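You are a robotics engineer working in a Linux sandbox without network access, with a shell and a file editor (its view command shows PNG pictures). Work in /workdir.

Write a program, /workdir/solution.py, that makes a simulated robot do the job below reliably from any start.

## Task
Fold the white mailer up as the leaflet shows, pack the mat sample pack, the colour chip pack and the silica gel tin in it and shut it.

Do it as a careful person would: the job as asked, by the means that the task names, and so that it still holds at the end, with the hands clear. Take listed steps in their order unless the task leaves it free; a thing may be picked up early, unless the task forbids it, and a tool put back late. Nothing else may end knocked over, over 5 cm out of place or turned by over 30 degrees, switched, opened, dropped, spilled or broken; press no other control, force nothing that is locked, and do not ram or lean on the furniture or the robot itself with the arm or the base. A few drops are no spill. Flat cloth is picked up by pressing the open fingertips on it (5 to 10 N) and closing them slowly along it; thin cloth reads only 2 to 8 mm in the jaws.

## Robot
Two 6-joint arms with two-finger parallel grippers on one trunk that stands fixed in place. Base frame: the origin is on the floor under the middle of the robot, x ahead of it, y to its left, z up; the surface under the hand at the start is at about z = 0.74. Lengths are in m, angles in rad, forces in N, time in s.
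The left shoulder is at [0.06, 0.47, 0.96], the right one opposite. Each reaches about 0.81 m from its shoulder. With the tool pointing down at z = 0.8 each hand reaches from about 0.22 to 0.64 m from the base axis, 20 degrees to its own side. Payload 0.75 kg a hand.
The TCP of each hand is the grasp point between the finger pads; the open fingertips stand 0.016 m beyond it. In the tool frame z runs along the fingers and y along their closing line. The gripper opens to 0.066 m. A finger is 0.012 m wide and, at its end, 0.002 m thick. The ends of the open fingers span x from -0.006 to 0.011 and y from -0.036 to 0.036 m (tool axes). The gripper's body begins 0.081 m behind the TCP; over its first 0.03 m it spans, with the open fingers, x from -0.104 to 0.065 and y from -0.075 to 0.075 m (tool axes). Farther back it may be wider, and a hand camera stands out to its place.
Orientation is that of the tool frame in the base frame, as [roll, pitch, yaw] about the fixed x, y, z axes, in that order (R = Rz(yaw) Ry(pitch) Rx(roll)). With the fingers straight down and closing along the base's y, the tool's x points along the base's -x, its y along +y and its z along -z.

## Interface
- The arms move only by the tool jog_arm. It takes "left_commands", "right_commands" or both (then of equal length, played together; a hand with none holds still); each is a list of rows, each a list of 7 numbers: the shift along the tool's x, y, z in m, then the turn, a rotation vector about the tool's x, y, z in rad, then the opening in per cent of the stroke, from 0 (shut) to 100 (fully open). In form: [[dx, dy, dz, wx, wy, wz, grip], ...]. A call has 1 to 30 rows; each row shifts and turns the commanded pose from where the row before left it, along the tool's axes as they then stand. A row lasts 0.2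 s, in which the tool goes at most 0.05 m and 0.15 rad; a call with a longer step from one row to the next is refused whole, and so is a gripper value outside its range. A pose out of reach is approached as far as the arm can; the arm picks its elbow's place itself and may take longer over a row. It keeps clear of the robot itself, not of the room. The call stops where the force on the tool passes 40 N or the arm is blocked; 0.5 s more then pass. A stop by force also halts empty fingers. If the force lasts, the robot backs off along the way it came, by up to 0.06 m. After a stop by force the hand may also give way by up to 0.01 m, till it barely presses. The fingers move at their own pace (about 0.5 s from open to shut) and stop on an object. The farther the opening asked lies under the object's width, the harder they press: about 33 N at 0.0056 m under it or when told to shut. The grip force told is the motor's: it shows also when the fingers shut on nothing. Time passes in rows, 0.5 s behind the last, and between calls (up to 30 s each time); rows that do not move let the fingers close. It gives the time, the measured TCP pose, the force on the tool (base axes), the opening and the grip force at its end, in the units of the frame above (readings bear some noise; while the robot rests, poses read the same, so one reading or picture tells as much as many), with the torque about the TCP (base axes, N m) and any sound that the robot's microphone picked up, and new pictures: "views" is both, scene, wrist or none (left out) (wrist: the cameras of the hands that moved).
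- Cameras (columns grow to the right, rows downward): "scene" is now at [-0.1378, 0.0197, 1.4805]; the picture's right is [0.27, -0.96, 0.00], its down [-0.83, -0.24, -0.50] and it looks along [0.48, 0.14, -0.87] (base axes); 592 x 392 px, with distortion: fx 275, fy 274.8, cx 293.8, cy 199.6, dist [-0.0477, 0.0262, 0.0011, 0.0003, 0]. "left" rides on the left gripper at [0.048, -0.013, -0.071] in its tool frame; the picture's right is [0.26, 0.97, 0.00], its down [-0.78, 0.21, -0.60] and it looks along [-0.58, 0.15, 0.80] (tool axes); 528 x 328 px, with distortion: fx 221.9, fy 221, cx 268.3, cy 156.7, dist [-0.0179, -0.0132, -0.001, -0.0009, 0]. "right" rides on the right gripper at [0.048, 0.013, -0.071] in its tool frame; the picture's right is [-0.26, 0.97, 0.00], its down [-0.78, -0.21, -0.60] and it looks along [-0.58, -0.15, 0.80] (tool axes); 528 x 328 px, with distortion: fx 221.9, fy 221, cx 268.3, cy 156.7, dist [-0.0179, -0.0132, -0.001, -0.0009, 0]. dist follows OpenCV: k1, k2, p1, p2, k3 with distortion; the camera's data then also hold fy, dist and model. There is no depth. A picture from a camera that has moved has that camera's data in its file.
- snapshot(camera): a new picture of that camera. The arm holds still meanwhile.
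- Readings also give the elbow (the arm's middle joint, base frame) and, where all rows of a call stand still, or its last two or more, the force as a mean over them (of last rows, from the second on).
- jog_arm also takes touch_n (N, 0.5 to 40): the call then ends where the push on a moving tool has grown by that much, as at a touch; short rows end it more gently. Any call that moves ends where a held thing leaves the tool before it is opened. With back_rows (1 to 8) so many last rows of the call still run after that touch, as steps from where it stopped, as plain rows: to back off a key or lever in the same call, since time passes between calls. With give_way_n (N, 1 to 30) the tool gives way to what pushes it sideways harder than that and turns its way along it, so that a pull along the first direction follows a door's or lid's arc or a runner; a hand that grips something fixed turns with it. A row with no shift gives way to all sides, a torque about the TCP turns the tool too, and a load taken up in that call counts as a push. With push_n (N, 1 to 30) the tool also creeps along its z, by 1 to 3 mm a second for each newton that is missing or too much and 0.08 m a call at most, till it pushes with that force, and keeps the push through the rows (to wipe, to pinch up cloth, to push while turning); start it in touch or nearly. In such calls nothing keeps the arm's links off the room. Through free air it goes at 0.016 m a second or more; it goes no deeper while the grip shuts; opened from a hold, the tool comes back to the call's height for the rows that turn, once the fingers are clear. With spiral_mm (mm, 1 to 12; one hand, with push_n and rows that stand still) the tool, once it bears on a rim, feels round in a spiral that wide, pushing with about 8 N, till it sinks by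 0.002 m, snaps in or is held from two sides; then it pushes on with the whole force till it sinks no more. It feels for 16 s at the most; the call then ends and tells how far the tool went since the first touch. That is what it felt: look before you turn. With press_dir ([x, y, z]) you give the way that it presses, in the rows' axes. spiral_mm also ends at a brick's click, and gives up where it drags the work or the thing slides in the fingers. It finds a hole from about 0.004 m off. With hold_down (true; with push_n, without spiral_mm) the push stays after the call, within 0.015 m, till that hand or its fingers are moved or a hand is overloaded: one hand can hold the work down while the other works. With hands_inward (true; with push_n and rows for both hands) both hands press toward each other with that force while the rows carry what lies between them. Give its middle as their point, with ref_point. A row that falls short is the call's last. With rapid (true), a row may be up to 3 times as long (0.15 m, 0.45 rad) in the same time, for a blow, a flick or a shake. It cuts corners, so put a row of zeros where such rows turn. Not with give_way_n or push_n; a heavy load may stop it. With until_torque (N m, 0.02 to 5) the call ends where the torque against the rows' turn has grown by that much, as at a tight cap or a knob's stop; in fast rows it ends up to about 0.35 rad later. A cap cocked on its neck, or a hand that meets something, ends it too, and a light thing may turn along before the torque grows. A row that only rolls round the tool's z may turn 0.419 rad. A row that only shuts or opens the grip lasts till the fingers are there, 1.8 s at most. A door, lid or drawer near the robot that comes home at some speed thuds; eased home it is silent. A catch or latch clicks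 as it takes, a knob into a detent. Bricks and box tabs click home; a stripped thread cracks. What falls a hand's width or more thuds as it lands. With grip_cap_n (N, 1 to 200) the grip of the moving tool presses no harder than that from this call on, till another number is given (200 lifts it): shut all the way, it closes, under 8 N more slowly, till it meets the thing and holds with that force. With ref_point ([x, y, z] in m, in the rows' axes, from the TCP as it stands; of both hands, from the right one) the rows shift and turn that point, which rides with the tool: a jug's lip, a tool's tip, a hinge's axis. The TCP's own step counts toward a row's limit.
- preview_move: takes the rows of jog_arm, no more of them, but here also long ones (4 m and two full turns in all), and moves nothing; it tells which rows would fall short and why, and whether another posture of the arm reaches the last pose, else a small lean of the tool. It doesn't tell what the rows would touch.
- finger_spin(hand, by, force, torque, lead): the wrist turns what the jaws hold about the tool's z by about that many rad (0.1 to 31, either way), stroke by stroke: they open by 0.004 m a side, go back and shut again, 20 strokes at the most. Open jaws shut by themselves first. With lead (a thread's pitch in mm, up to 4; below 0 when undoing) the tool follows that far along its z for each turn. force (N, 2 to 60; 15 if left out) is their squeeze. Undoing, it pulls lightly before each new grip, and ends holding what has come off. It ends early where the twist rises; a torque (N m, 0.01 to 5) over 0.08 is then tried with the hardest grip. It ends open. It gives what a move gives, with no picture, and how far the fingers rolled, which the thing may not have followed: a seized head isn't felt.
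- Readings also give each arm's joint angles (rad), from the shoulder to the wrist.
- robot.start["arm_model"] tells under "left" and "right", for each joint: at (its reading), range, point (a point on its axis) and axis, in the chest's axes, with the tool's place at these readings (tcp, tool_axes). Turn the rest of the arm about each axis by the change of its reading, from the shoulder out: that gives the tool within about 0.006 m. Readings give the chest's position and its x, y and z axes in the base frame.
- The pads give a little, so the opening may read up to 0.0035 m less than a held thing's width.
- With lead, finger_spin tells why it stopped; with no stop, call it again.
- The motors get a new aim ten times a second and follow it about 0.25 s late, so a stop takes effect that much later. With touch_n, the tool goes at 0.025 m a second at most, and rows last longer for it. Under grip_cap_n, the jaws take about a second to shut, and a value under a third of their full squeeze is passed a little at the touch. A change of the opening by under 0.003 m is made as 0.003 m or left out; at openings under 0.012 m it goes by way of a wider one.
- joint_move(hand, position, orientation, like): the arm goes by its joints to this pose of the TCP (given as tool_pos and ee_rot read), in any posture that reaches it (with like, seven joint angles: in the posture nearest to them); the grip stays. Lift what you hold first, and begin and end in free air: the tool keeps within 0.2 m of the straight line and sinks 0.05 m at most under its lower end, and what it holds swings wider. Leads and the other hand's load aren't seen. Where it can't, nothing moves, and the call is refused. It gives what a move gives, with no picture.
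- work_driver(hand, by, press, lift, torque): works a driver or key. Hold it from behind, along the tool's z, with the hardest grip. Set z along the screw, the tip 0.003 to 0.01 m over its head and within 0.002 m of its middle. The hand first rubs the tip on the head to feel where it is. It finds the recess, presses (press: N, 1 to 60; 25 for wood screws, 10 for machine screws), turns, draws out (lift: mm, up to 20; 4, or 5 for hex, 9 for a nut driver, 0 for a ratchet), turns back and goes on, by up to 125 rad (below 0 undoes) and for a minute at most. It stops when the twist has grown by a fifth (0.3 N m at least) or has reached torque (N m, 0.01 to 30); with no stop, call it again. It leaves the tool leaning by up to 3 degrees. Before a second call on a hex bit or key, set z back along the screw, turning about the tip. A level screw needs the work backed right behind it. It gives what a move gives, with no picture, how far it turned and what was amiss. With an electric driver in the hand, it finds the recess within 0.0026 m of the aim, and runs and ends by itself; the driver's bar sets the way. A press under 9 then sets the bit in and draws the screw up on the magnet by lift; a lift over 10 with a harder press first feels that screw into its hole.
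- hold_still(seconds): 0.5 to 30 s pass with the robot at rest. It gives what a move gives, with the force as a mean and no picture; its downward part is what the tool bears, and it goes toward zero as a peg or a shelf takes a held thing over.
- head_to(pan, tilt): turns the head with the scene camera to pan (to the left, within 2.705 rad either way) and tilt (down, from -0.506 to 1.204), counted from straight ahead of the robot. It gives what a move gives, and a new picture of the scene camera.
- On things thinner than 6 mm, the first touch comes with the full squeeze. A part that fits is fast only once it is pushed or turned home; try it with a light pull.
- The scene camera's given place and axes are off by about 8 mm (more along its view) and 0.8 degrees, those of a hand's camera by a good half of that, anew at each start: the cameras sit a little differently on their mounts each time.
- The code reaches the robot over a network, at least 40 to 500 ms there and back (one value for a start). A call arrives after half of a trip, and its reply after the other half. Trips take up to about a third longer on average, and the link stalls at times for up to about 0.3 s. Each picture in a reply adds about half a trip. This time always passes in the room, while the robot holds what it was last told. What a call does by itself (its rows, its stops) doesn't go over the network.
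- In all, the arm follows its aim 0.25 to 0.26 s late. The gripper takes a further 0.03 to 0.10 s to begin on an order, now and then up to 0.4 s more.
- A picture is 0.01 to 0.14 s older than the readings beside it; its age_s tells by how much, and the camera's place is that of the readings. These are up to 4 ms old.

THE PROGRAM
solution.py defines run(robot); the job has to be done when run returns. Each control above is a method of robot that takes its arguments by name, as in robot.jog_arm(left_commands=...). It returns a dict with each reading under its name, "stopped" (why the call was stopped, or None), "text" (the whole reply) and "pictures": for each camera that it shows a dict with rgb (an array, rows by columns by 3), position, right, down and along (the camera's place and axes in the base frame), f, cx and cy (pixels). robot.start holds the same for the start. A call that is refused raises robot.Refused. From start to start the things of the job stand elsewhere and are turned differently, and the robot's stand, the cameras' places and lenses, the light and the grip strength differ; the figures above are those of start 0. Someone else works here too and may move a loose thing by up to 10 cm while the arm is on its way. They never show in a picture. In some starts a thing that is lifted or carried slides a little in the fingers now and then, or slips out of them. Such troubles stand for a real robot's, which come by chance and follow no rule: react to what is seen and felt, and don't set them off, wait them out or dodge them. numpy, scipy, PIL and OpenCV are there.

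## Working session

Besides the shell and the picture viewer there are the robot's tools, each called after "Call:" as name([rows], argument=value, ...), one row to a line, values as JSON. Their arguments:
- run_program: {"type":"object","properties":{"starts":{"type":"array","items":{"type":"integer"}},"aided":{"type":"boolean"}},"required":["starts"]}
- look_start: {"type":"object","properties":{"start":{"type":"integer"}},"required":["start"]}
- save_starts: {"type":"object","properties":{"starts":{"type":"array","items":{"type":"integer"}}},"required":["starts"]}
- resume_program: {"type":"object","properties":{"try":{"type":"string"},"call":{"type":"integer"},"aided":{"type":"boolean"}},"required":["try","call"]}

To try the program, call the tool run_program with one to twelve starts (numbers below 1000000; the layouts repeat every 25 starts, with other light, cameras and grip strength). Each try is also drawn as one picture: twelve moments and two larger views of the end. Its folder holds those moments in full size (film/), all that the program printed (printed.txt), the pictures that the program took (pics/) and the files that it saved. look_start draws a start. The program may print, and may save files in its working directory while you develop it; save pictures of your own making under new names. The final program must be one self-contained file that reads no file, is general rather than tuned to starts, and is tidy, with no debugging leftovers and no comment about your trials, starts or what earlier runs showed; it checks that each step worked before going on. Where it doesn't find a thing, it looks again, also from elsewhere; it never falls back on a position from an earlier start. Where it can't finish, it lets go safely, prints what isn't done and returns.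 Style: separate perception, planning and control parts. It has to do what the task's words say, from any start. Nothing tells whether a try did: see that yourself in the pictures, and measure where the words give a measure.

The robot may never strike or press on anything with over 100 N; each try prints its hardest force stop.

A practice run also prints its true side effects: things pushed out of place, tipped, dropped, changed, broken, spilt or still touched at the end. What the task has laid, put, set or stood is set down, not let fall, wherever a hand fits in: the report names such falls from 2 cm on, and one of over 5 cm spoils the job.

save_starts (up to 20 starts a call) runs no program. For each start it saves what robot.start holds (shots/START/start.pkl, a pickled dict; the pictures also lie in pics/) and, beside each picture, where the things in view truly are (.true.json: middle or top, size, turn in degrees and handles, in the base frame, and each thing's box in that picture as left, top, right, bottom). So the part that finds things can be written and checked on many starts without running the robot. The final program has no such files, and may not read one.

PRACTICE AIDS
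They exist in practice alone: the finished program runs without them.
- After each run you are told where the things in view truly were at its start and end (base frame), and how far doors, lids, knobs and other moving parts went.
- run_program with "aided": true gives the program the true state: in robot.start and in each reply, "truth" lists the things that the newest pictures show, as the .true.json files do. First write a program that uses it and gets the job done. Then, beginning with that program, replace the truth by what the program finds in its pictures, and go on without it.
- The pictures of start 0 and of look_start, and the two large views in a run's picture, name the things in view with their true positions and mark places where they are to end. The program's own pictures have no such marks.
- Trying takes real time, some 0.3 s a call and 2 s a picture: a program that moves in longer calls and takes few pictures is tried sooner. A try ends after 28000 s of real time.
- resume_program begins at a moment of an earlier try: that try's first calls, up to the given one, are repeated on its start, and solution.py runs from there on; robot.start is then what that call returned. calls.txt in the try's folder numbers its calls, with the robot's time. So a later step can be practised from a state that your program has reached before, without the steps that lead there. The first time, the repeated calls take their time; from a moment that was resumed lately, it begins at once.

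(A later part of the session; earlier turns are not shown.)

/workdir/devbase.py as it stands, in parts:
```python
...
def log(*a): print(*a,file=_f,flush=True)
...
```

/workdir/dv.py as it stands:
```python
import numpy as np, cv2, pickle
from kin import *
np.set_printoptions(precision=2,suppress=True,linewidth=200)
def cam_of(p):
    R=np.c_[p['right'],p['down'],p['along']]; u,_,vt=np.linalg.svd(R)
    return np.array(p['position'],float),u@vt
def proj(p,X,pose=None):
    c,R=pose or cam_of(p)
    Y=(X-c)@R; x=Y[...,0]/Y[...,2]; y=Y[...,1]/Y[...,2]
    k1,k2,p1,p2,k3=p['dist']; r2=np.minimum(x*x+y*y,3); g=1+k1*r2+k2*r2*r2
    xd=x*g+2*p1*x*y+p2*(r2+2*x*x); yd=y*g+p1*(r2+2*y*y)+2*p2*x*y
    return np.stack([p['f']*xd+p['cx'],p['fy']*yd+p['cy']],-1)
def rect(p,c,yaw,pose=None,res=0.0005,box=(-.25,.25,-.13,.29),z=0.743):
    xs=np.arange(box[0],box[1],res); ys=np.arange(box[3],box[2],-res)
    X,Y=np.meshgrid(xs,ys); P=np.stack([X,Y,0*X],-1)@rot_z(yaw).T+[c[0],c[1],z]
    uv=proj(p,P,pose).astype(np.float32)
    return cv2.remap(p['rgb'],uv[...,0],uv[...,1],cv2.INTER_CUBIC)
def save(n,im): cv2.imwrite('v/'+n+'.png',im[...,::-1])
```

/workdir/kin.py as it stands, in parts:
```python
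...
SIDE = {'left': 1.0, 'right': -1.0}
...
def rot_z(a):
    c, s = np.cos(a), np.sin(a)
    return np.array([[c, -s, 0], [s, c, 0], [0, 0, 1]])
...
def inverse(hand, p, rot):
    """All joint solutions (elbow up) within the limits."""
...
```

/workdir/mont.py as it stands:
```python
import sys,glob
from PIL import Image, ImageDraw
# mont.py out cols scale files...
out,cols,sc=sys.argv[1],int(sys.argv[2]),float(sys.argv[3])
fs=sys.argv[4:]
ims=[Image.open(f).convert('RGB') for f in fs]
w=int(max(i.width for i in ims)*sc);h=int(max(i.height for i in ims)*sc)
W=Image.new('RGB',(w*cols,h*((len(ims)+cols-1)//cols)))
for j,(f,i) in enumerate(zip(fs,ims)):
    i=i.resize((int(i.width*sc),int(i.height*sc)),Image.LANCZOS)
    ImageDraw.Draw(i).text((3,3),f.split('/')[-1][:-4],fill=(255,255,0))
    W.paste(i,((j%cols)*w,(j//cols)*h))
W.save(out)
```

View /workdir/v/a.png

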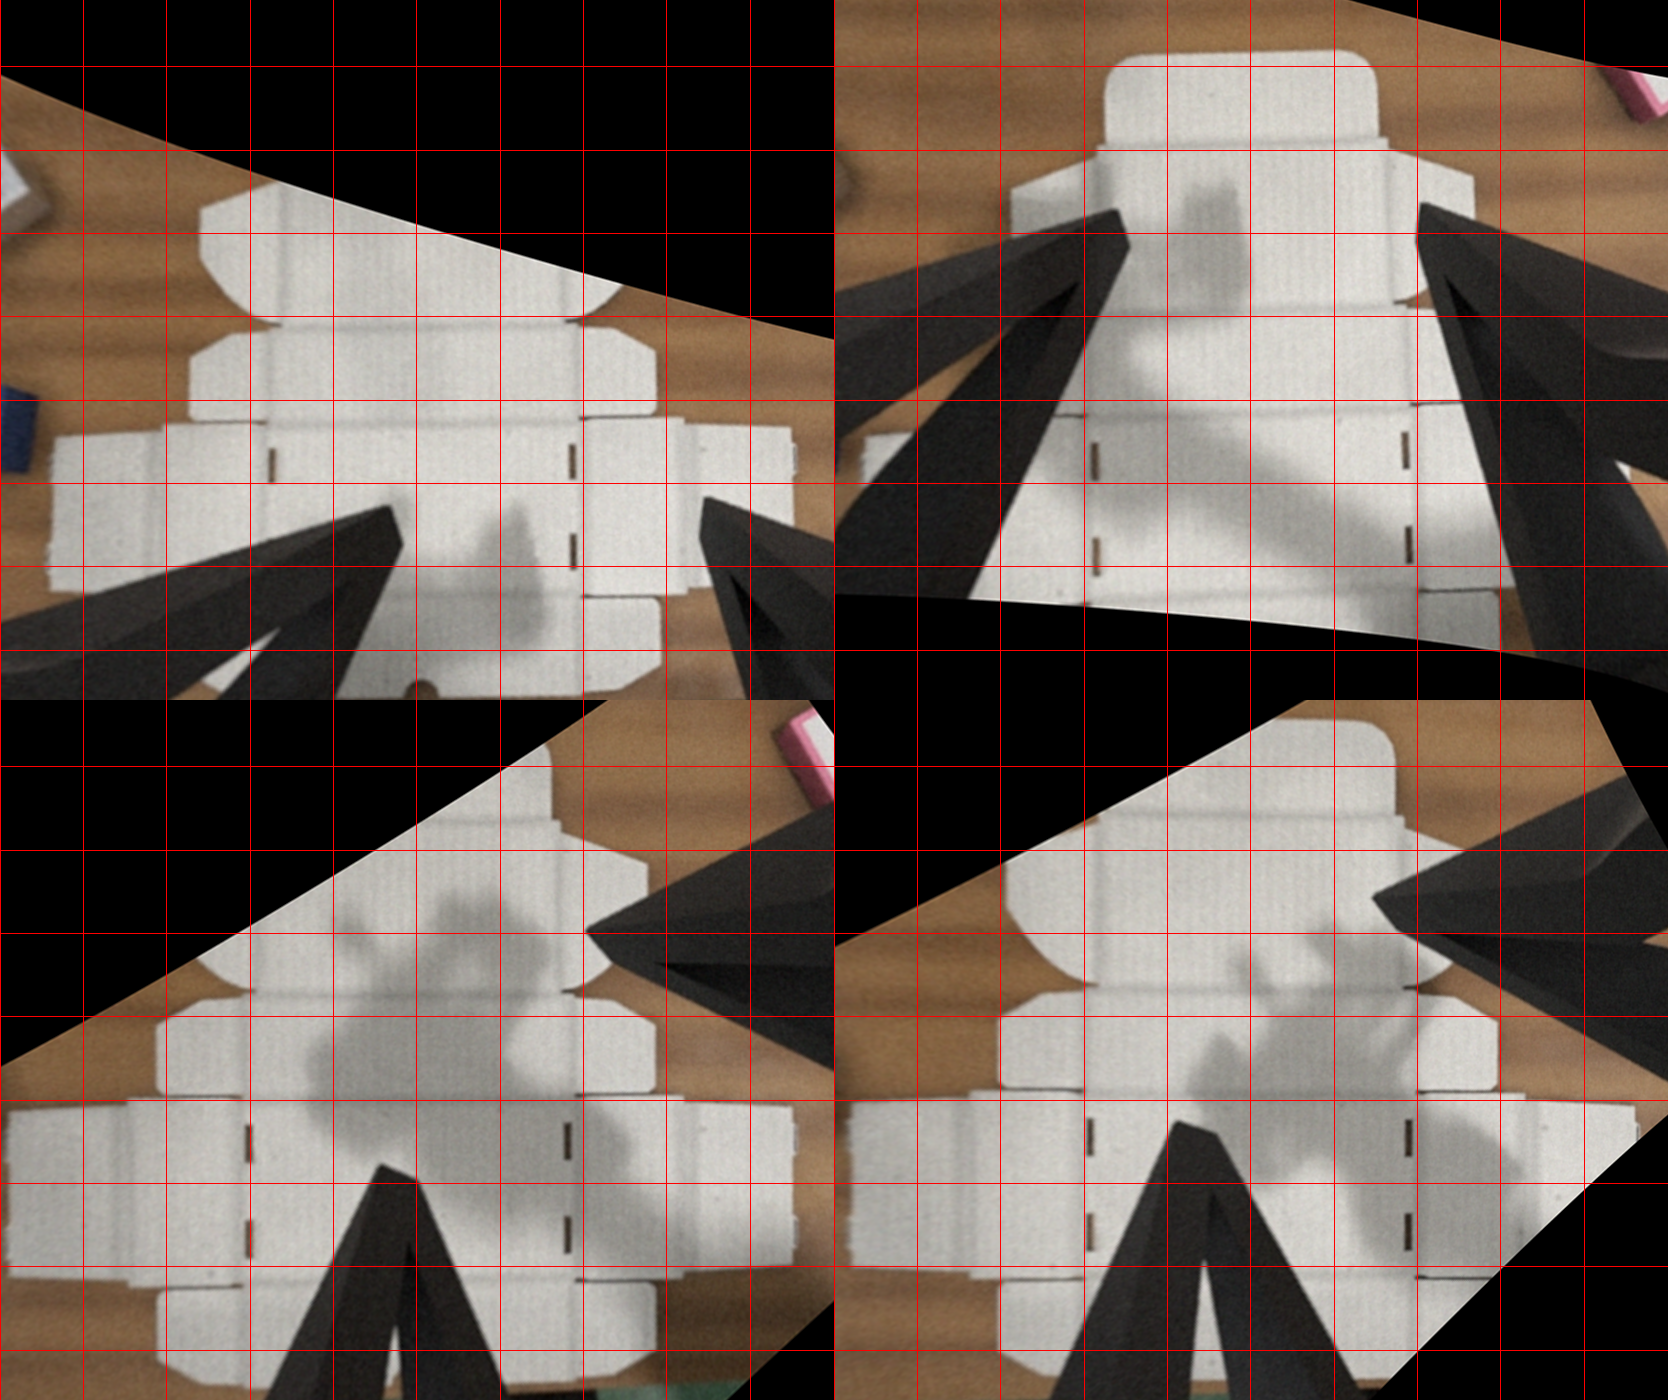

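```bash
cd /workdir; cat > t.py <<'EOF'
from dv import *
from scipy.ndimage import map_coordinates, gaussian_filter
from scipy.optimize import least_squares
half=[(10,-113),(118,-111.5),(141,-97),(141,-57),None,(145,-52.5),(159,-52.5),None,(161,-49),(225,-48),None,(225,-48),(225,-40),None,(225,-15),(225,15),None,(225,40),(225,48),None,(225,48),(161,49),None,(159,52.5),(145,52.5),None,(141,57),(141,97),(118,111.5),None,(133,156),(133,190),(90,208),None,(82,220),(82,245),None,(58,268),(0,268)]
S=[];N=[]
for a,b in zip(half[:-1],half[1:]):
    if a is None or b is None: continue
    a=np.array(a,float);b=np.array(b,float);n=max(2,int(np.linalg.norm(b-a)/4));d=(b-a)/np.linalg.norm(b-a)
    for t in (np.arange(n)+.5)/n:
        for s in (1,-1): S.append((a+t*(b-a))*[s,1]);N.append(np.array([d[1],-d[0]])*[s,1])
S=np.c_[np.array(S)/1000,np.zeros(len(S))];N=np.c_[N,np.zeros(len(S))]
def fit(p,c,yaw,z=0.7425):
    X=S@rot_z(yaw).T+[c[0],c[1],z]; Nn=N@rot_z(yaw).T
    im=p['rgb'].astype(float); B=gaussian_filter(im[...,2],0.8);Rr=gaussian_filter(im[...,0],0.8)
    c0,R0=cam_of(p); x=np.zeros(6)
    P=lambda x:(c0+x[:3],Rot.from_rotvec(x[3:]).as_matrix()@R0)
    for w in (25,18,10,6,4,3,3):
        uv=proj(p,X,P(x)); T=np.cross([0,0,1],Nn); t=proj(p,X+T*1e-3,P(x))-uv; n=np.c_[t[:,1],-t[:,0]];n/=np.linalg.norm(n,axis=1)[:,None]
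        n*=np.sign(((proj(p,X+Nn*1e-3,P(x))-uv)*n).sum(1))[:,None]
        ss=np.arange(-w-3,w+3.01,.5); G=uv[:,None]+ss[None,:,None]*n[:,None]
        b=map_coordinates(B,[G[...,1],G[...,0]],order=1,cval=np.nan); r=map_coordinates(Rr,[G[...,1],G[...,0]],order=1,cval=np.nan)
        g=b[:,5:-7]-b[:,7:-5]; okc=(r[:,12:]>1.4*b[:,12:])&(r[:,12:]>60)&(b[:,:-12]>0.8*r[:,:-12])&(b[:,:-12]>90)
        g=np.nan_to_num(g); k=np.argmax(g*okc,1); i=np.arange(len(k)); ok=(g*okc)[i,k]>10; ok&=(k>0)&(k<g.shape[1]-1); k=np.clip(k,1,g.shape[1]-2)
        d=ss[6:-6][k]+.5*np.clip(.5*(g[i,k-1]-g[i,k+1])/(g[i,k-1]-2*g[i,k]+g[i,k+1]-1e-9),-1,1)
        tg=uv+d[:,None]*n
        f=lambda x:np.r_[((proj(p,X[ok],P(x))-tg[ok])*n[ok]).sum(1),x[:3]/0.02,x[3:]/0.1]
        x=least_squares(f,x,loss='soft_l1',f_scale=w/6).x
    return P(x),x,np.median(abs(f(x))),ok.sum()
if __name__=='__main__':
    L=pickle.load(open('runs/004_start7/log.pkl','rb'))
    acc=[]
    for i,r in enumerate(L):
        for h in SIDE:
            p=r.get('pictures',{}).get(h)
            if p is None: continue
            ps,x,m,n=fit(p,[.354,.041],np.radians(-91.7))
            if n<60 or m>0.6: continue
            c0,R0=cam_of(p); tcp=np.array(r[h+'_tool_pos']); t2=ps[0]+ps[1]@R0.T@(tcp-c0)
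            print(i,h,n,round(m,2),'cam',x[:3]*1000,np.degrees(x[3:]),'tcp',(t2-tcp)*1000,np.delete(r[h+'_joint angles'],2))
            im=rect(p,[.354,.041],np.radians(-91.7),ps,res=0.00025,z=0.7425).astype(float); im[im.max(2)<75]=np.nan
            acc+=[im.astype(np.float16)[:,1000:],im.astype(np.float16)[:,1:1001][:,::-1]]
    im=np.nan_to_num(np.nanmedian(np.array(acc),0)).astype(np.uint8)
    for x in range(0,250,10):
        for y in range(-120,290,10): cv2.circle(im,(x*4,(290-y)*4),2 if x%50==0 and y%50==0 else 1,(255,0,0),-1)
    save('a',im)
EOF
python3 t.py 2>/dev/null; cp t.py fit0.py
```

```text
0 right 167 0.37 cam [ 6.79  9.88 -5.04] [-3.07 -1.15 -2.44] tcp [ 7.48  4.05 -3.16] [1.07 0.39 1.04 0.   1.72 1.07]
37 right 178 0.39 cam [ 2.37 -3.19 -1.98] [-0.05 -1.78 -2.22] tcp [ 5.49 -3.37 -1.91] [ 1.22  0.72  0.79 -0.58  1.43 -1.89]
40 right 81 0.16 cam [ 0.16 -0.17 -2.97] [-0.55 -1.65 -1.93] tcp [ 2.96 -1.03 -3.03] [ 0.99  0.91  0.75 -0.55  1.2  -2.02]
42 right 156 0.56 cam [ 0.78  7.47 -7.98] [-0.9   0.41  0.44] tcp [ 0.02  6.18 -8.35] [ 0.88  0.43  1.81 -0.55  0.09 -2.56]
46 left 160 0.38 cam [  1.73 -13.73   5.18] [0.43 1.04 2.2 ] tcp [ -0.42 -13.02   5.26] [ 0.9  -0.09  1.97 -0.24  0.78  3.05]
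47 left 99 0.5 cam [-17.51  -2.52  15.07] [-0.66 -3.36  2.98] tcp [-13.3   -3.23  15.2 ] [ 0.48 -0.11  2.14  0.08  0.6   2.44]
48 left 117 0.5 cam [-2.16 -7.44  6.18] [-0.28  0.18  2.81] tcp [-3.2 -7.7  6.1] [ 0.84 -0.19  2.34 -0.28  0.51  3.05]
49 left 145 0.42 cam [-0.71  0.19  2.11] [-1.15  0.23  2.34] tcp [-1.64 -1.4   1.82] [ 0.71  0.4   1.55 -0.11  0.68  2.8 ]
50 left 74 0.22 cam [24.3   3.62  1.95] [-2.73  1.69  1.44] tcp [21.18 -0.11  0.4 ] [0.36 1.01 0.25 0.23 2.19 1.04]
51 left 81 0.28 cam [19.49  6.11 -4.61] [-2.65  2.14  1.4 ] tcp [15.76  2.32 -5.85] [0.34 1.04 0.27 0.27 2.19 1.04]
52 left 110 0.24 cam [-2.83  3.26  1.5 ] [-1.83 -0.27  2.12] tcp [-2.6  -0.    1.29] [ 0.35  0.34  1.41 -0.11  0.99  3.06]
53 left 114 0.26 cam [-3.13  4.15  1.12] [-1.96 -0.28  2.18] tcp [-2.89  0.69  0.89] [ 0.35  0.34  1.41 -0.11  0.99  3.06]
56 right 190 0.33 cam [5.96 7.9  0.09] [ 1.09 -1.88  0.8 ] tcp [6.84 9.51 2.69] [ 1.2   0.37  2.12 -1.4   0.83  0.29]
```

View /workdir/v/a.png

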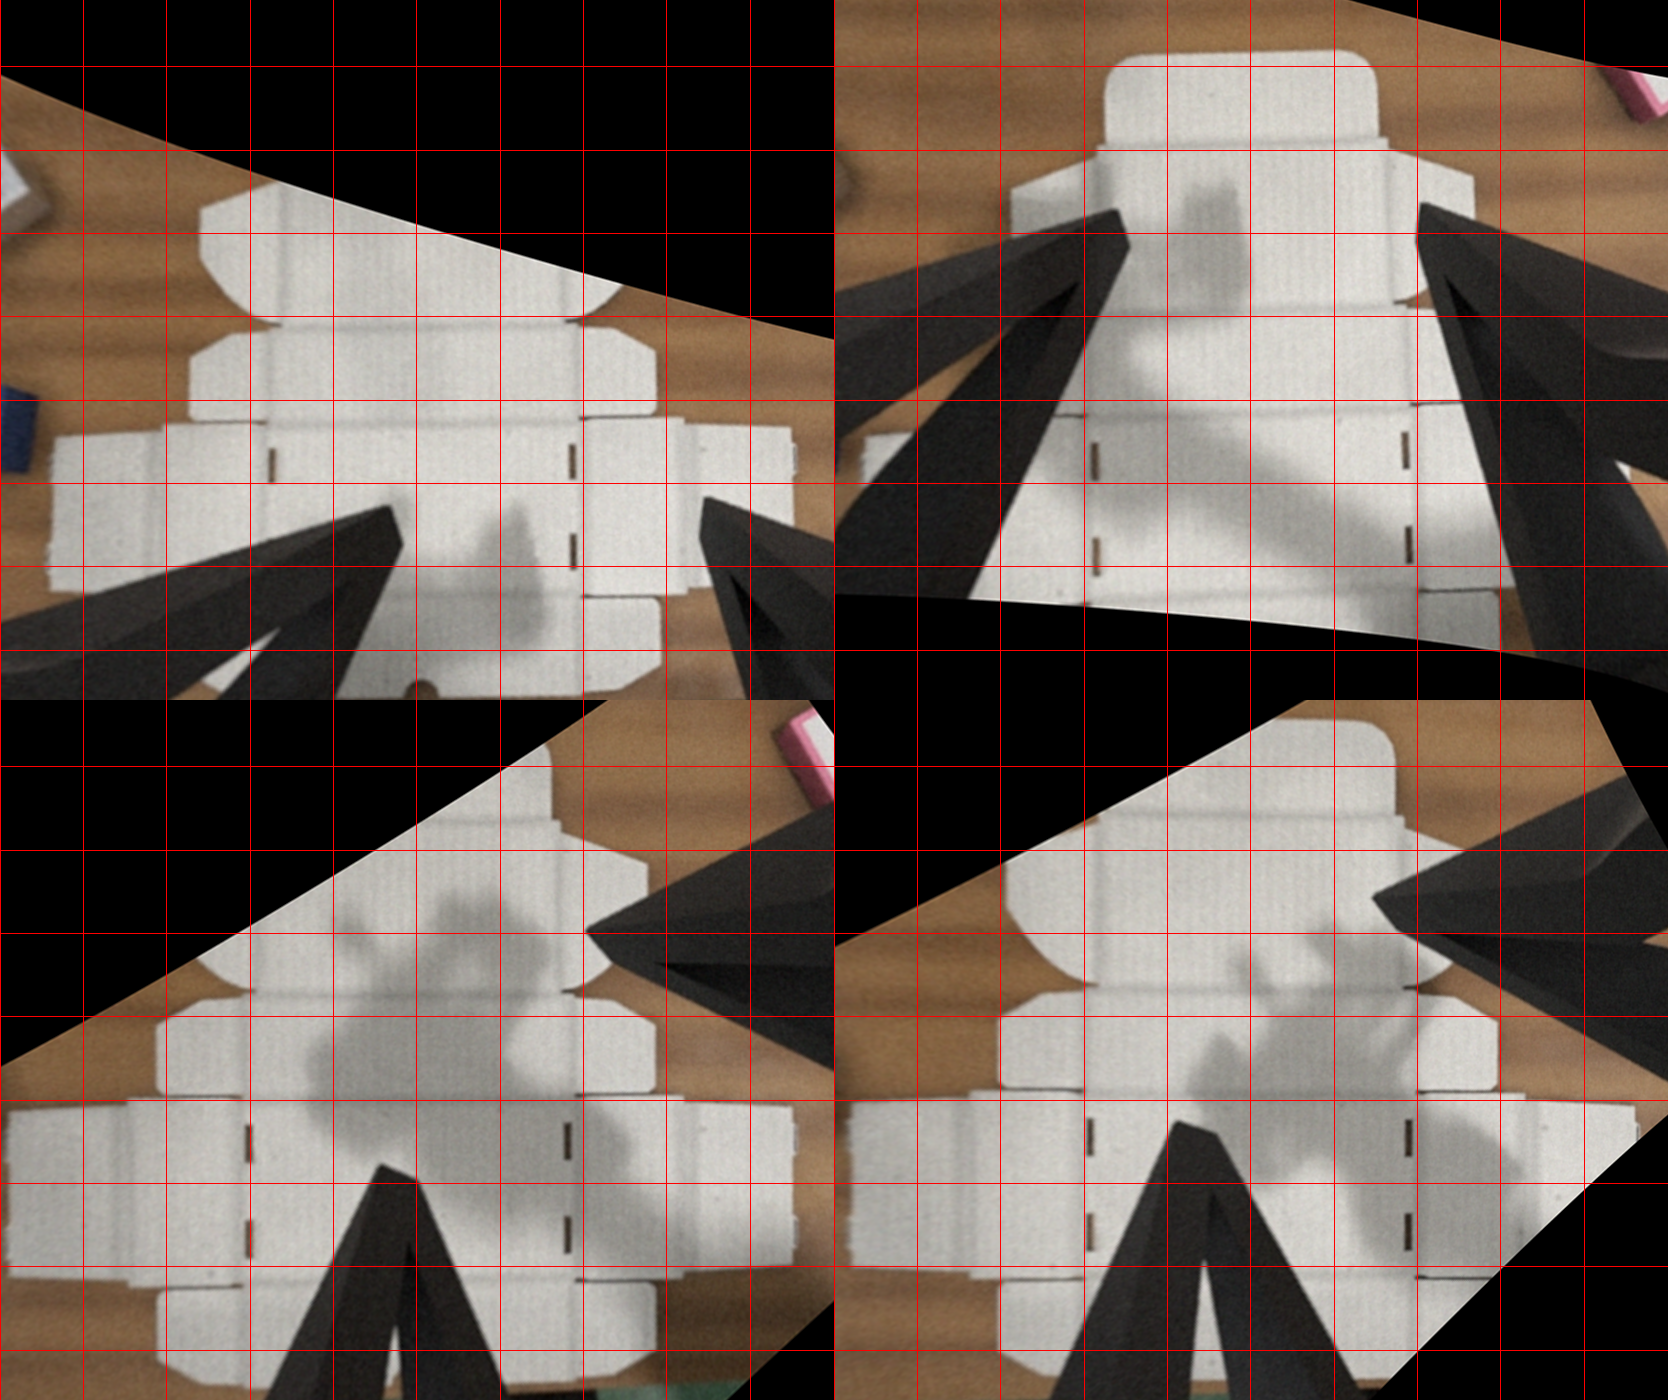

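```bash
cd /workdir; sed -i 's/res=0.00025,z=0.7425/res=0.0004,z=0.7425/; s/\[:,1000:\]/[:,625:1249]/; s/\[:,1:1001\]/[:,2:626]/; s/(x\*4,(290-y)\*4)/(int(x*2.5*1.5),int((290-y)*2.5*1.5))/; s/^    for x in range(0,250,10):/    im=cv2.resize(im,None,fx=1.5,fy=1.5)\n&/; s/np.array(acc),0/np.array(acc,np.float32),0/; s/if n<60 or m>0.6/if n<60 or m>0.9/' t.py; python3 t.py 2>&1 | tail -3;  cp t.py fit0.py
```

```text
    c0,R0=cam_of(p); tcp=np.array(r[h+'_tool_pos']); t2=ps[0]+ps[1]@R0.T@(tcp-c0)
                                  ~^^^^^^^^^^^^^^^
KeyError: 'right_tool_pos'
```

View /workdir/v/a.png

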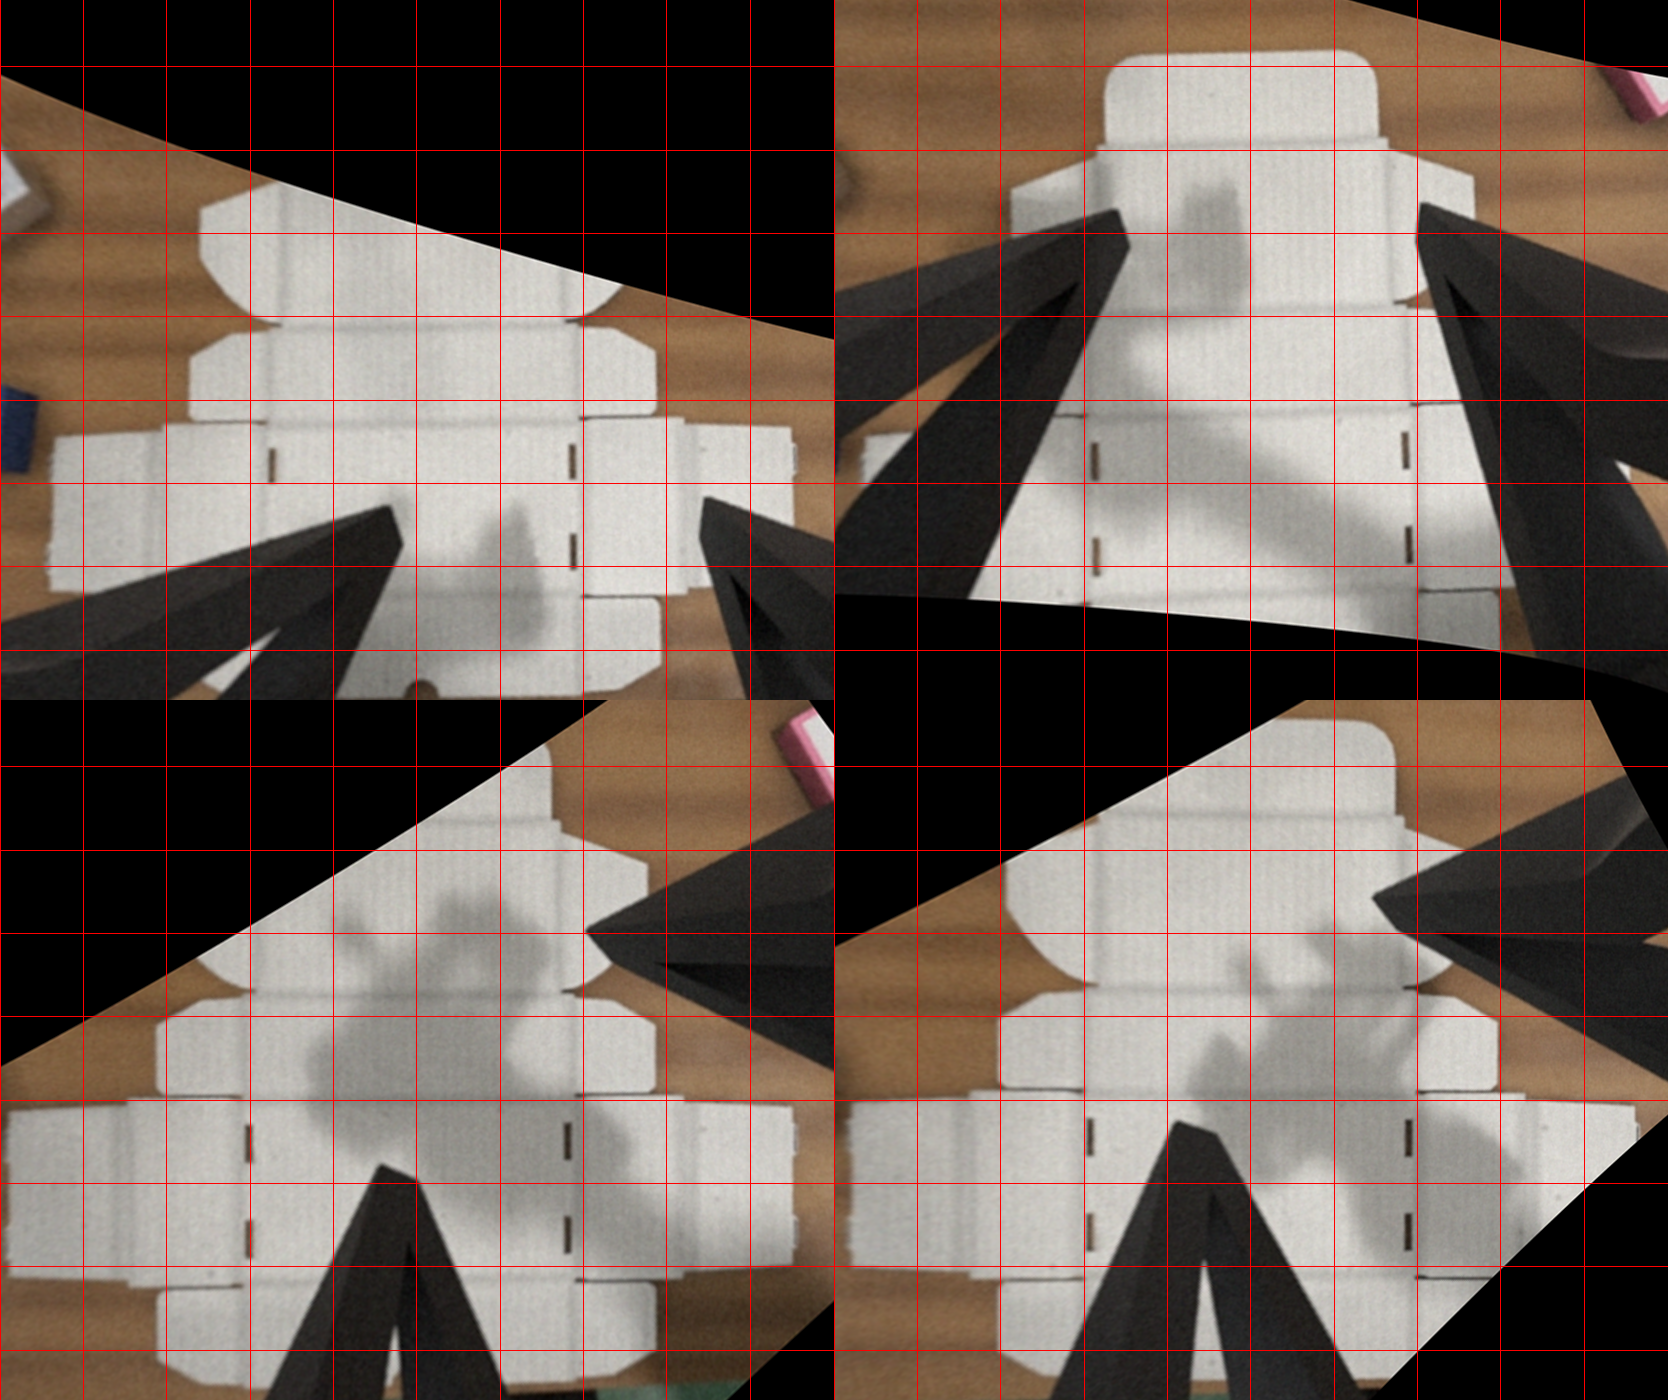

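```bash
cd /workdir; rm v/a.png; sed -i "s/if p is None: continue/if p is None or 'clock' not in r or h+'_tool_pos' not in r: continue/" t.py; python3 t.py 2>&1 | tail -3;  cp t.py fit0.py
```

```text
56 right 190 0.33 cam [5.96 7.9  0.09] [ 1.09 -1.88  0.8 ] tcp [6.84 9.51 2.69] [ 1.2   0.37  2.12 -1.4   0.83  0.29]
61 right 178 0.25 cam [ 8.14 10.62 -1.63] [ 0.75 -2.    0.76] tcp [ 9.14 11.92  0.76] [ 1.07  0.09  2.36 -1.45  0.75  0.23]
68 right 117 0.42 cam [2.41 5.03 1.89] [-1.   -2.8  -0.89] tcp [6.19 3.06 3.85] [ 1.36  0.64  1.5  -0.39  1.47  0.03]
```

View /workdir/v/a.png

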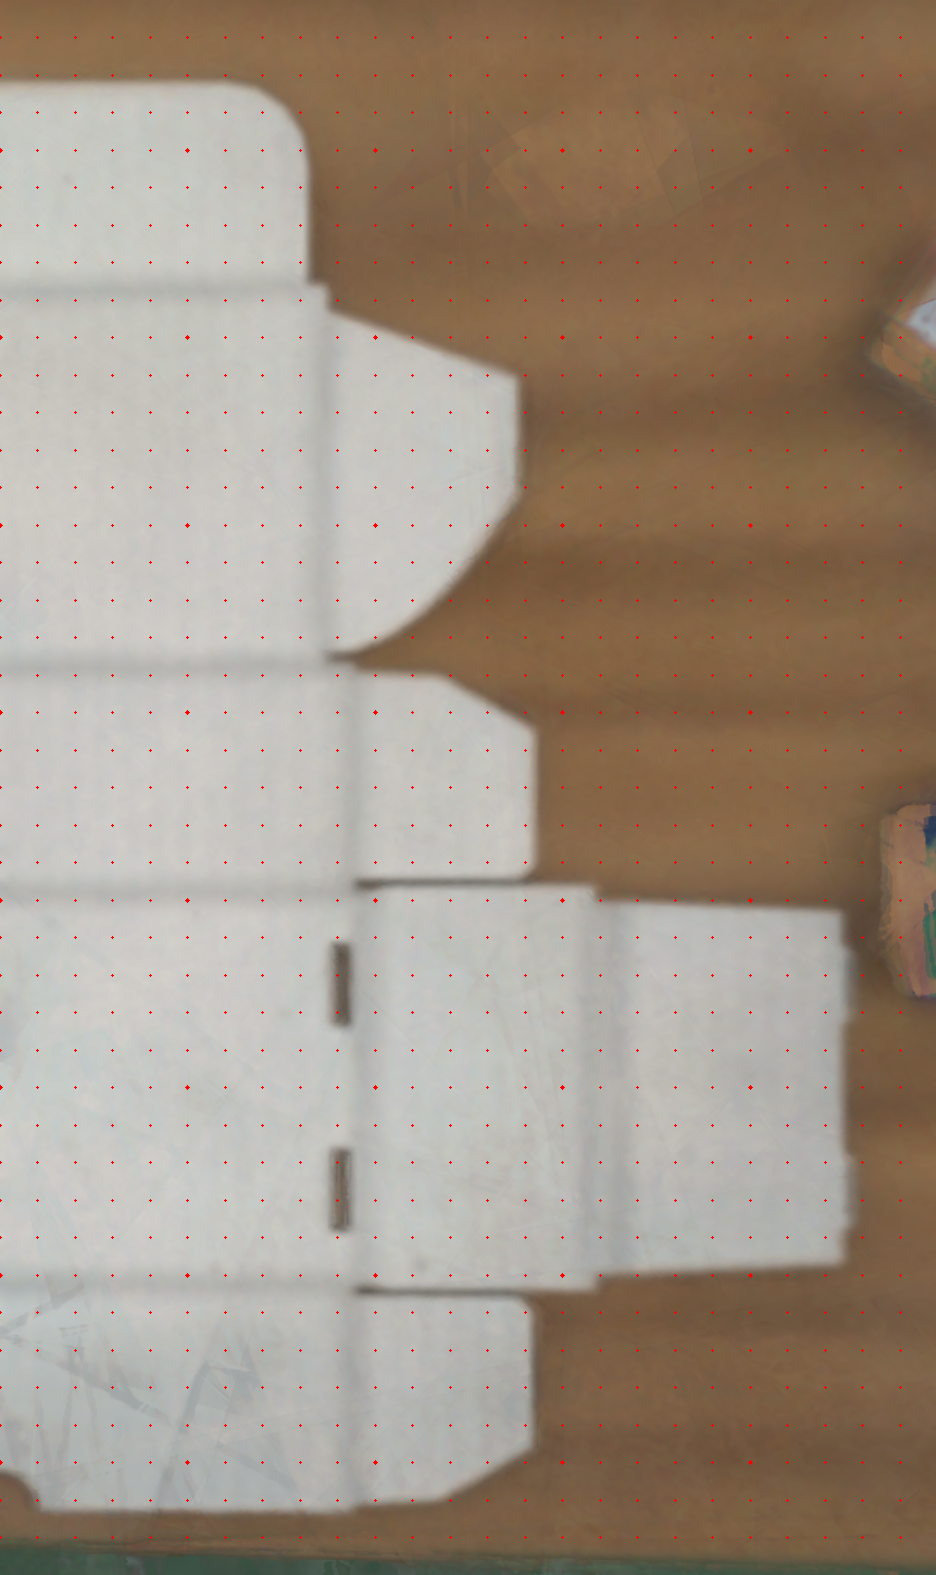

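```bash
cd /workdir
cat > devbase.py <<'EOF'
import pickle, os, time
np.set_printoptions(precision=1, suppress=True, linewidth=200)
LOG=[]
_f=open('log.txt','w')
def log(*a): print(*a,file=_f,flush=True)
def pose(r, h):
    return np.array(r[h+'_tool_pos'], float), Rot.from_euler('xyz', r[h+'_ee_rot']).as_matrix()
def joints(r,h): return np.delete(r[h+'_joint angles'],2)
def frame(z, x=None, y=None):
    z=np.array(z,float); z/=np.linalg.norm(z)
    if x is None: x=np.cross(y,z)
    x=np.array(x,float); x-=z*(x@z); x/=np.linalg.norm(x)
    return np.c_[x,np.cross(z,x),z]
def interp(a,b,v,w):
    rv = Rot.from_matrix(a[1].T@b[1]).as_rotvec()
    n = max(1, int(np.ceil(max(np.linalg.norm(b[0]-a[0])/v, np.linalg.norm(rv)/w)-1e-9)))
    return [(a[0]+(b[0]-a[0])*t, a[1]@Rot.from_rotvec(rv*t).as_matrix()) for t in np.arange(1,n+1)/n]
SHORT={'left outer wall':'LO','left wall top':'LT','left inner wall':'LI','right outer wall':'RO','right wall top':'RT','right inner wall':'RI','front wall':'F','back wall':'B','left front ear':'LFE','right front ear':'RFE','left back ear':'LBE','right back ear':'RBE','lid':'LID','left lid wing':'LW','right lid wing':'RW','tuck flap':'T'}
def tru(r):
    o=[]
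    for t in r.get('truth') or []:
        if t['name']=='white mailer': o.insert(0,f"box {t['centre']} {t['yaw']} tilt {t['tilt']}")
        elif 'now' in t and abs(t['now'])>0.5: o.append(f"{SHORT.get(t['name'][13:],t['name'])}={t['now']:.0f}")
    return ' '.join(o[:1]+sorted(o[1:]))
class Dev:
    def __init__(s,robot):
        s.robot=robot; s.r=robot.start; LOG.append(s.r)
        s.cmd={h:pose(s.r,h) for h in SIDE}
        s.q={h:joints(s.r,h) for h in SIDE}
        s.g={h:100 for h in s.cmd}
    def call(s,name,**k):
        r=getattr(s.robot,name)(**k); LOG.append(r)
        if 'left_tool_pos' in r: s.r=r
        return r
    def ik(s,h,p,R,q0=None):
        q0=s.q[h] if q0 is None else q0
        c=inverse(h,p,R)
        if not c: raise ValueError(f'unreachable {h} {p*1000} {R[:,2]*100}')
        return min(c,key=lambda q:abs(q-q0).sum())
    def rep(s,h,r):
        p,R=s.cmd[h]; q,S=pose(r,h)
        extra=[l[:150] for l in r['text'].split('\n') if not l.startswith(('clock','left_','right_','chest','head','left joints','right joints','stopped'))]
        log(len(LOG)-1,h[0],p*1000,'err',(q-p)*1000,np.degrees(Rot.from_matrix(S@R.T).as_rotvec()),'F',r[h+'_contact_force'],(r['stopped'] or '')[:70],*extra,tru(r) if r.get('pictures') else '')
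    def jm(s,h,p,R,like=None):
        p=np.array(p,float); q=s.ik(h,p,R,like)
        r=s.call('joint_move',hand=h,position=list(p),orientation=list(Rot.from_matrix(R).as_euler('xyz')),like=list(np.insert(q,2,0)))
        s.cmd[h]=(p,R); s.q[h]=q; s.rep(h,r); return r
    def path(s,paths,views='none',v=0.04,w=0.13,**k):
        """paths: hand -> list of (p,R,g)"""
        rows={};P={}
        for h,wp in paths.items():
            rows[h]=[];P[h]=[s.cmd[h]]
            for p,R,g in wp:
                if g is not None: s.g[h]=g
                for b in interp(P[h][-1],(np.array(p,float),R),v,w):
                    a=P[h][-1]; q=s.ik(h,*b)
                    if abs(q-s.q[h]).max()>0.7: raise ValueError(f'jump {h} {q} {s.q[h]}')
                    s.q[h]=q
                    rows[h].append(list(a[1].T@(b[0]-a[0]))+list(Rot.from_matrix(a[1].T@b[1]).as_rotvec())+[s.g[h]]); P[h].append(b)
        n=max(map(len,rows.values()))
        for h in rows:
            while len(rows[h])<n: rows[h].append([0]*6+[s.g[h]]); P[h].append(P[h][-1])
        for i in range(0,n,30):
            r=s.call('jog_arm',**{h+'_commands':rows[h][i:i+30] for h in rows},views=views if i+30>=n else 'none',**k)
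            for h in rows: s.cmd[h]=P[h][min(n,i+30)]
            if r['stopped']:
                j=i+int(r['stopped'].split('row ')[1].split()[0].strip(':'))
                for h in rows:
                    a,b=P[h][j-1],P[h][j]; d=b[0]-a[0]
                    t=(pose(r,h)[0]-a[0])@d/max(d@d,1e-12); s.cmd[h]=(a[0]+t*d,b[1])
                break
        for h in rows: s.rep(h,r)
        return r
    def go(s,h,p=None,R=None,g=None,d=None,**k):
        p=s.cmd[h][0] if p is None else np.array(p,float)
        if d is not None: p=p+np.array(d)
        return s.path({h:[(p,s.cmd[h][1] if R is None else R,g)]},**k)
    def snap(s,c):
        r=s.call('snapshot',camera=c); log(len(LOG)-1,'snap',c,tru(r)); return r
def run(robot):
    D=Dev(robot); t0=time.time()
    try: exp(D)
    except Exception:
        import traceback; log(traceback.format_exc())
    log('time',time.time()-t0)
    pickle.dump(LOG,open('log.pkl','wb'))
DOWN=frame([0,0,-1],[-1,0,0])
EOF
cat > exp.py <<'EOF'
def exp(D):
    go=D.go
    go('left',[0.3,0.4,1.0],DOWN)
    go('right',[0.35,-0.3,1.0],DOWN)
    D.jm('left',[0.40,0.03,0.87],frame([0,-1,0],[0,0,-1]))
    D.jm('right',[0.40,0.0,0.97],frame([0,0.7,-1],[0.3,0,1]))
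    D.snap('right')
    go('left',g=0); D.snap('right')
    go('left',R=frame([0,-1,0],[1,0,0])); D.snap('right')
    go('right',[0.40,0.06,1.06],views='wrist')
    go('left',R=frame([0,-1,0],[0,0,-1])); D.snap('right')
    go('left',g=100); D.snap('right')
    D.jm('right',[0.40,-0.10,0.87],frame([0,1,-0.6],[0,0,-1])); D.snap('right')
    log(D.call('preview_move',left_commands=[[0,0,0.01,0,0,0,100]])['text'])
    go('right',[0.35,-0.3,1.0],DOWN)
    D.jm('left',[0.62,0.14,1.0],frame([1,0,0.3],[0,0.3,1]))
    go('left',[0.69,0.14,1.0],views='wrist')
    go('left',[0.70,0.14,0.96],views='wrist')
    go('left',[0.70,0.10,0.92],views='wrist')
EOF
cat > mk.sh <<'EOF'
cd /workdir; cat kin.py devbase.py "$@" > solution.py
EOF
cat > lg.sh <<'EOF'
cd /workdir; d=$(ls -d runs/* | tail -1); echo $d; ln -sfn $d last; cat $d/log.txt
EOF
sh mk.sh exp.py
```

```text
(no output)
```

Call:
run_program(starts=[7])

```text
start 7: the program ran to its end; ended at 25 s after 17 calls; force stops 0; side effects: none; picture: runs/005_start7/film.png
truly, at the start (base frame, m): white mailer middle [0.354, 0.041, 0.741], turned -92.0 degrees; mat sample pack middle [0.621, -0.254, 0.748], turned 118.0 degrees; white mailer inside top [0.358, 0.041, 0.743], turned -92.0 degrees; colour chip pack middle [0.417, 0.331, 0.748], turned -97.0 degrees; silica gel tin middle [0.554, 0.305, 0.748], turned -56.0 degrees; white mailer left inner wall middle [0.36, 0.237, 0.741], turned to 0.0 degrees (shut 90.0, open 0.0); white mailer right front ear middle [0.269, -0.075, 0.741], turned to -0.0 degrees (shut 90.0, open 0.0); white mailer right outer wall middle [0.351, -0.088, 0.741], turned to -0.0 degrees (shut 90.0, open 0.0); white mailer left wall top middle [0.359, 0.204, 0.741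], turned to 0.0 degrees (shut 90.0, open 0.0); white mailer right wall top middle [0.35, -0.122, 0.741], turned to 0.0 degrees (shut 90.0, open 0.0); white mailer right inner wall middle [0.349, -0.155, 0.741], turned to 0.0 degrees (shut 90.0, open 0.0); white mailer front wall middle [0.272, 0.043, 0.741], turned to -0.0 degrees (shut 90.0, open 0.0); white mailer left back ear middle [0.439, 0.156, 0.741], turned to 0.0 degrees (shut 90.0, open 0.0); white mailer left outer wall middle [0.358, 0.17, 0.741], turned to -0.0 degrees (shut 90.0, open 0.0); white mailer left lid wing middle [0.522, 0.145, 0.741], turned to 0.0 degrees (shut 90.0, open 0.0); white mailer right back ear middle [0.433, -0.079, 0.741], turned to 0.0 degrees (shut 90.0, open 0.0)
truly, at the end (base frame, m): white mailer middle [0.354, 0.041, 0.741], turned -92.0 degrees; mat sample pack middle [0.621, -0.254, 0.748], turned 118.0 degrees; white mailer inside top [0.358, 0.041, 0.743], turned -92.0 degrees; colour chip pack middle [0.417, 0.331, 0.748], turned -97.0 degrees; silica gel tin middle [0.554, 0.305, 0.748], turned -56.0 degrees; white mailer right back ear middle [0.433, -0.079, 0.741], turned to 0.0 degrees (shut 90.0, open 0.0); white mailer right outer wall middle [0.351, -0.088, 0.741], turned to -0.0 degrees (shut 90.0, open 0.0); white mailer right wall top middle [0.35, -0.122, 0.741], turned to 0.0 degrees (shut 90.0, open 0.0); white mailer right inner wall middle [0.349, -0.155, 0.741], turned to 0.0 degrees (shut 90.0, open 0.0); white mailer back wall middle [0.438, 0.038, 0.741], turned to -0.0 degrees (shut 90.0, open 0.0); white mailer right lid wing middle [0.516, -0.073, 0.741], turned to 0.0 degrees (shut 90.0, open 0.0); white mailer right front ear middle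 [0.269, -0.075, 0.741], turned to -0.0 degrees (shut 90.0, open 0.0); white mailer lid middle [0.519, 0.036, 0.741], turned to -0.0 degrees (shut 90.0, open 0.0); white mailer front wall middle [0.272, 0.043, 0.741], turned to -0.0 degrees (shut 90.0, open 0.0); white mailer left back ear middle [0.439, 0.156, 0.741], turned to 0.0 degrees (shut 90.0, open 0.0); white mailer left outer wall middle [0.358, 0.17, 0.741], turned to -0.0 degrees (shut 90.0, open 0.0)
truly, parts that move: white mailer left inner wall turns from 90 (shut) to 0 (open) degrees: 0 at the start, 0 to 0 on the way, 0 at the end; white mailer right front ear turns from 90 (shut) to 0 (open) degrees: -0 at the start, -0 to -0 on the way, -0 at the end; white mailer right outer wall turns from 90 (shut) to 0 (open) degrees: -0 at the start, -0 to -0 on the way, -0 at the end; white mailer left wall top turns from 90 (shut) to 0 (open) degrees: 0 at the start, 0 to 0 on the way, 0 at the end; white mailer right wall top turns from 90 (shut) to 0 (open) degrees: 0 at the start, 0 to 0 on the way, 0 at the end; white mailer right inner wall turns from 90 (shut) to 0 (open) degrees: 0 at the start, 0 to 0 on the way, 0 at the end; white mailer front wall turns from 90 (shut) to 0 (open) degrees: -0 at the start, -0 to -0 on the way, -0 at the end; white mailer left back ear turns from 90 (shut) to 0 (open) degrees: 0 at the start, 0 to 0 on the way, 0 at the end
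solution.py:144: UserWarning: Gimbal lock detected. Setting third angle to zero since it is not possible to uniquely determine all angles.
  try: exp(D)
```

```bash
sh /workdir/lg.sh; cd /workdir; python3 mont.py v/a.png 3 1.2 $(ls last/pics/*_right.png | tail -n +2) $(ls last/pics/*_left.png | tail -n +2)
```

```text
runs/005_start7
1 l [ 300.  400. 1000.] err [ 2.4 -0.7 -1.5] [ 0.  -0.3  0.1] F [3.0, -1.3, 1.0]  
2 r [ 350. -300. 1000.] err [ 0.6  0.7 -1.9] [ 0.2  0.5 -0.2] F [3.2, 1.7, 0.5]  
3 l [400.  30. 870.] err [-1.3  2.7 -6.9] [1.  0.6 0.1] F [-2.8, 1.6, 2.6]  
4 r [400.   0. 970.] err [ -3.   -4.4 -11. ] [-1.2  0.8  0.6] F [-3.3, -4.2, -0.2]  
5 snap right 
6 l [400.  30. 870.] err [-1.2  2.3 -6.7] [0.9 0.6 0.2] F [-1.5, 2.0, 2.7]  
7 snap right 
8 l [400.  30. 870.] err [-2.   2.  -8.3] [ 0.9  1.1 -0. ] F [1.3, 0.1, -0.9]  
9 snap right 
10 r [ 400.   60. 1060.] err [ -2.4  -1.5 -11.8] [-1.3  1.   0.3] F [-4.7, -5.7, -2.3]  
11 l [400.  30. 870.] err [-2.3  1.7 -8.1] [ 0.9  0.6 -0.1] F [-1.6, 0.8, 0.3]  
12 snap right 
13 l [400.  30. 870.] err [-2.2  1.6 -8.1] [ 0.8  0.6 -0.1] F [-1.9, 0.8, 1.1]  
14 snap right 
15 r [ 400. -100.  870.] err [ -2.1  -0.4 -15.3] [-1.1  1.5 -0.2] F [3.8, 1.7, -3.5]  
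16 snap right 
every row is in reach
Traceback (most recent call last):
  File "solution.py", line 144, in run
    try: exp(D)
         ~~~^^^
  File "solution.py", line 164, in exp
    go('right',[0.35,-0.3,1.0],DOWN)
    ~~^^^^^^^^^^^^^^^^^^^^^^^^^^^^^^
  File "solution.py", line 139, in go
    return s.path({h:[(p,s.cmd[h][1] if R is None else R,g)]},**k)
           ~~~~~~^^^^^^^^^^^^^^^^^^^^^^^^^^^^^^^^^^^^^^^^^^^^^^^^^
  File "solution.py", line 119, in path
    if abs(q-s.q[h]).max()>0.7: raise ValueError(f'jump {h} {q} {s.q[h]}')
                                ^^^^^^^^^^^^^^^^^^^^^^^^^^^^^^^^^^^^^^^^^^
ValueError: jump right [ 0.6 -0.   2.   0.2  0.8 -0.1] [ 0.6 -0.   2.1 -2.8 -0.7  2.9]

time 10.61073112487793
```

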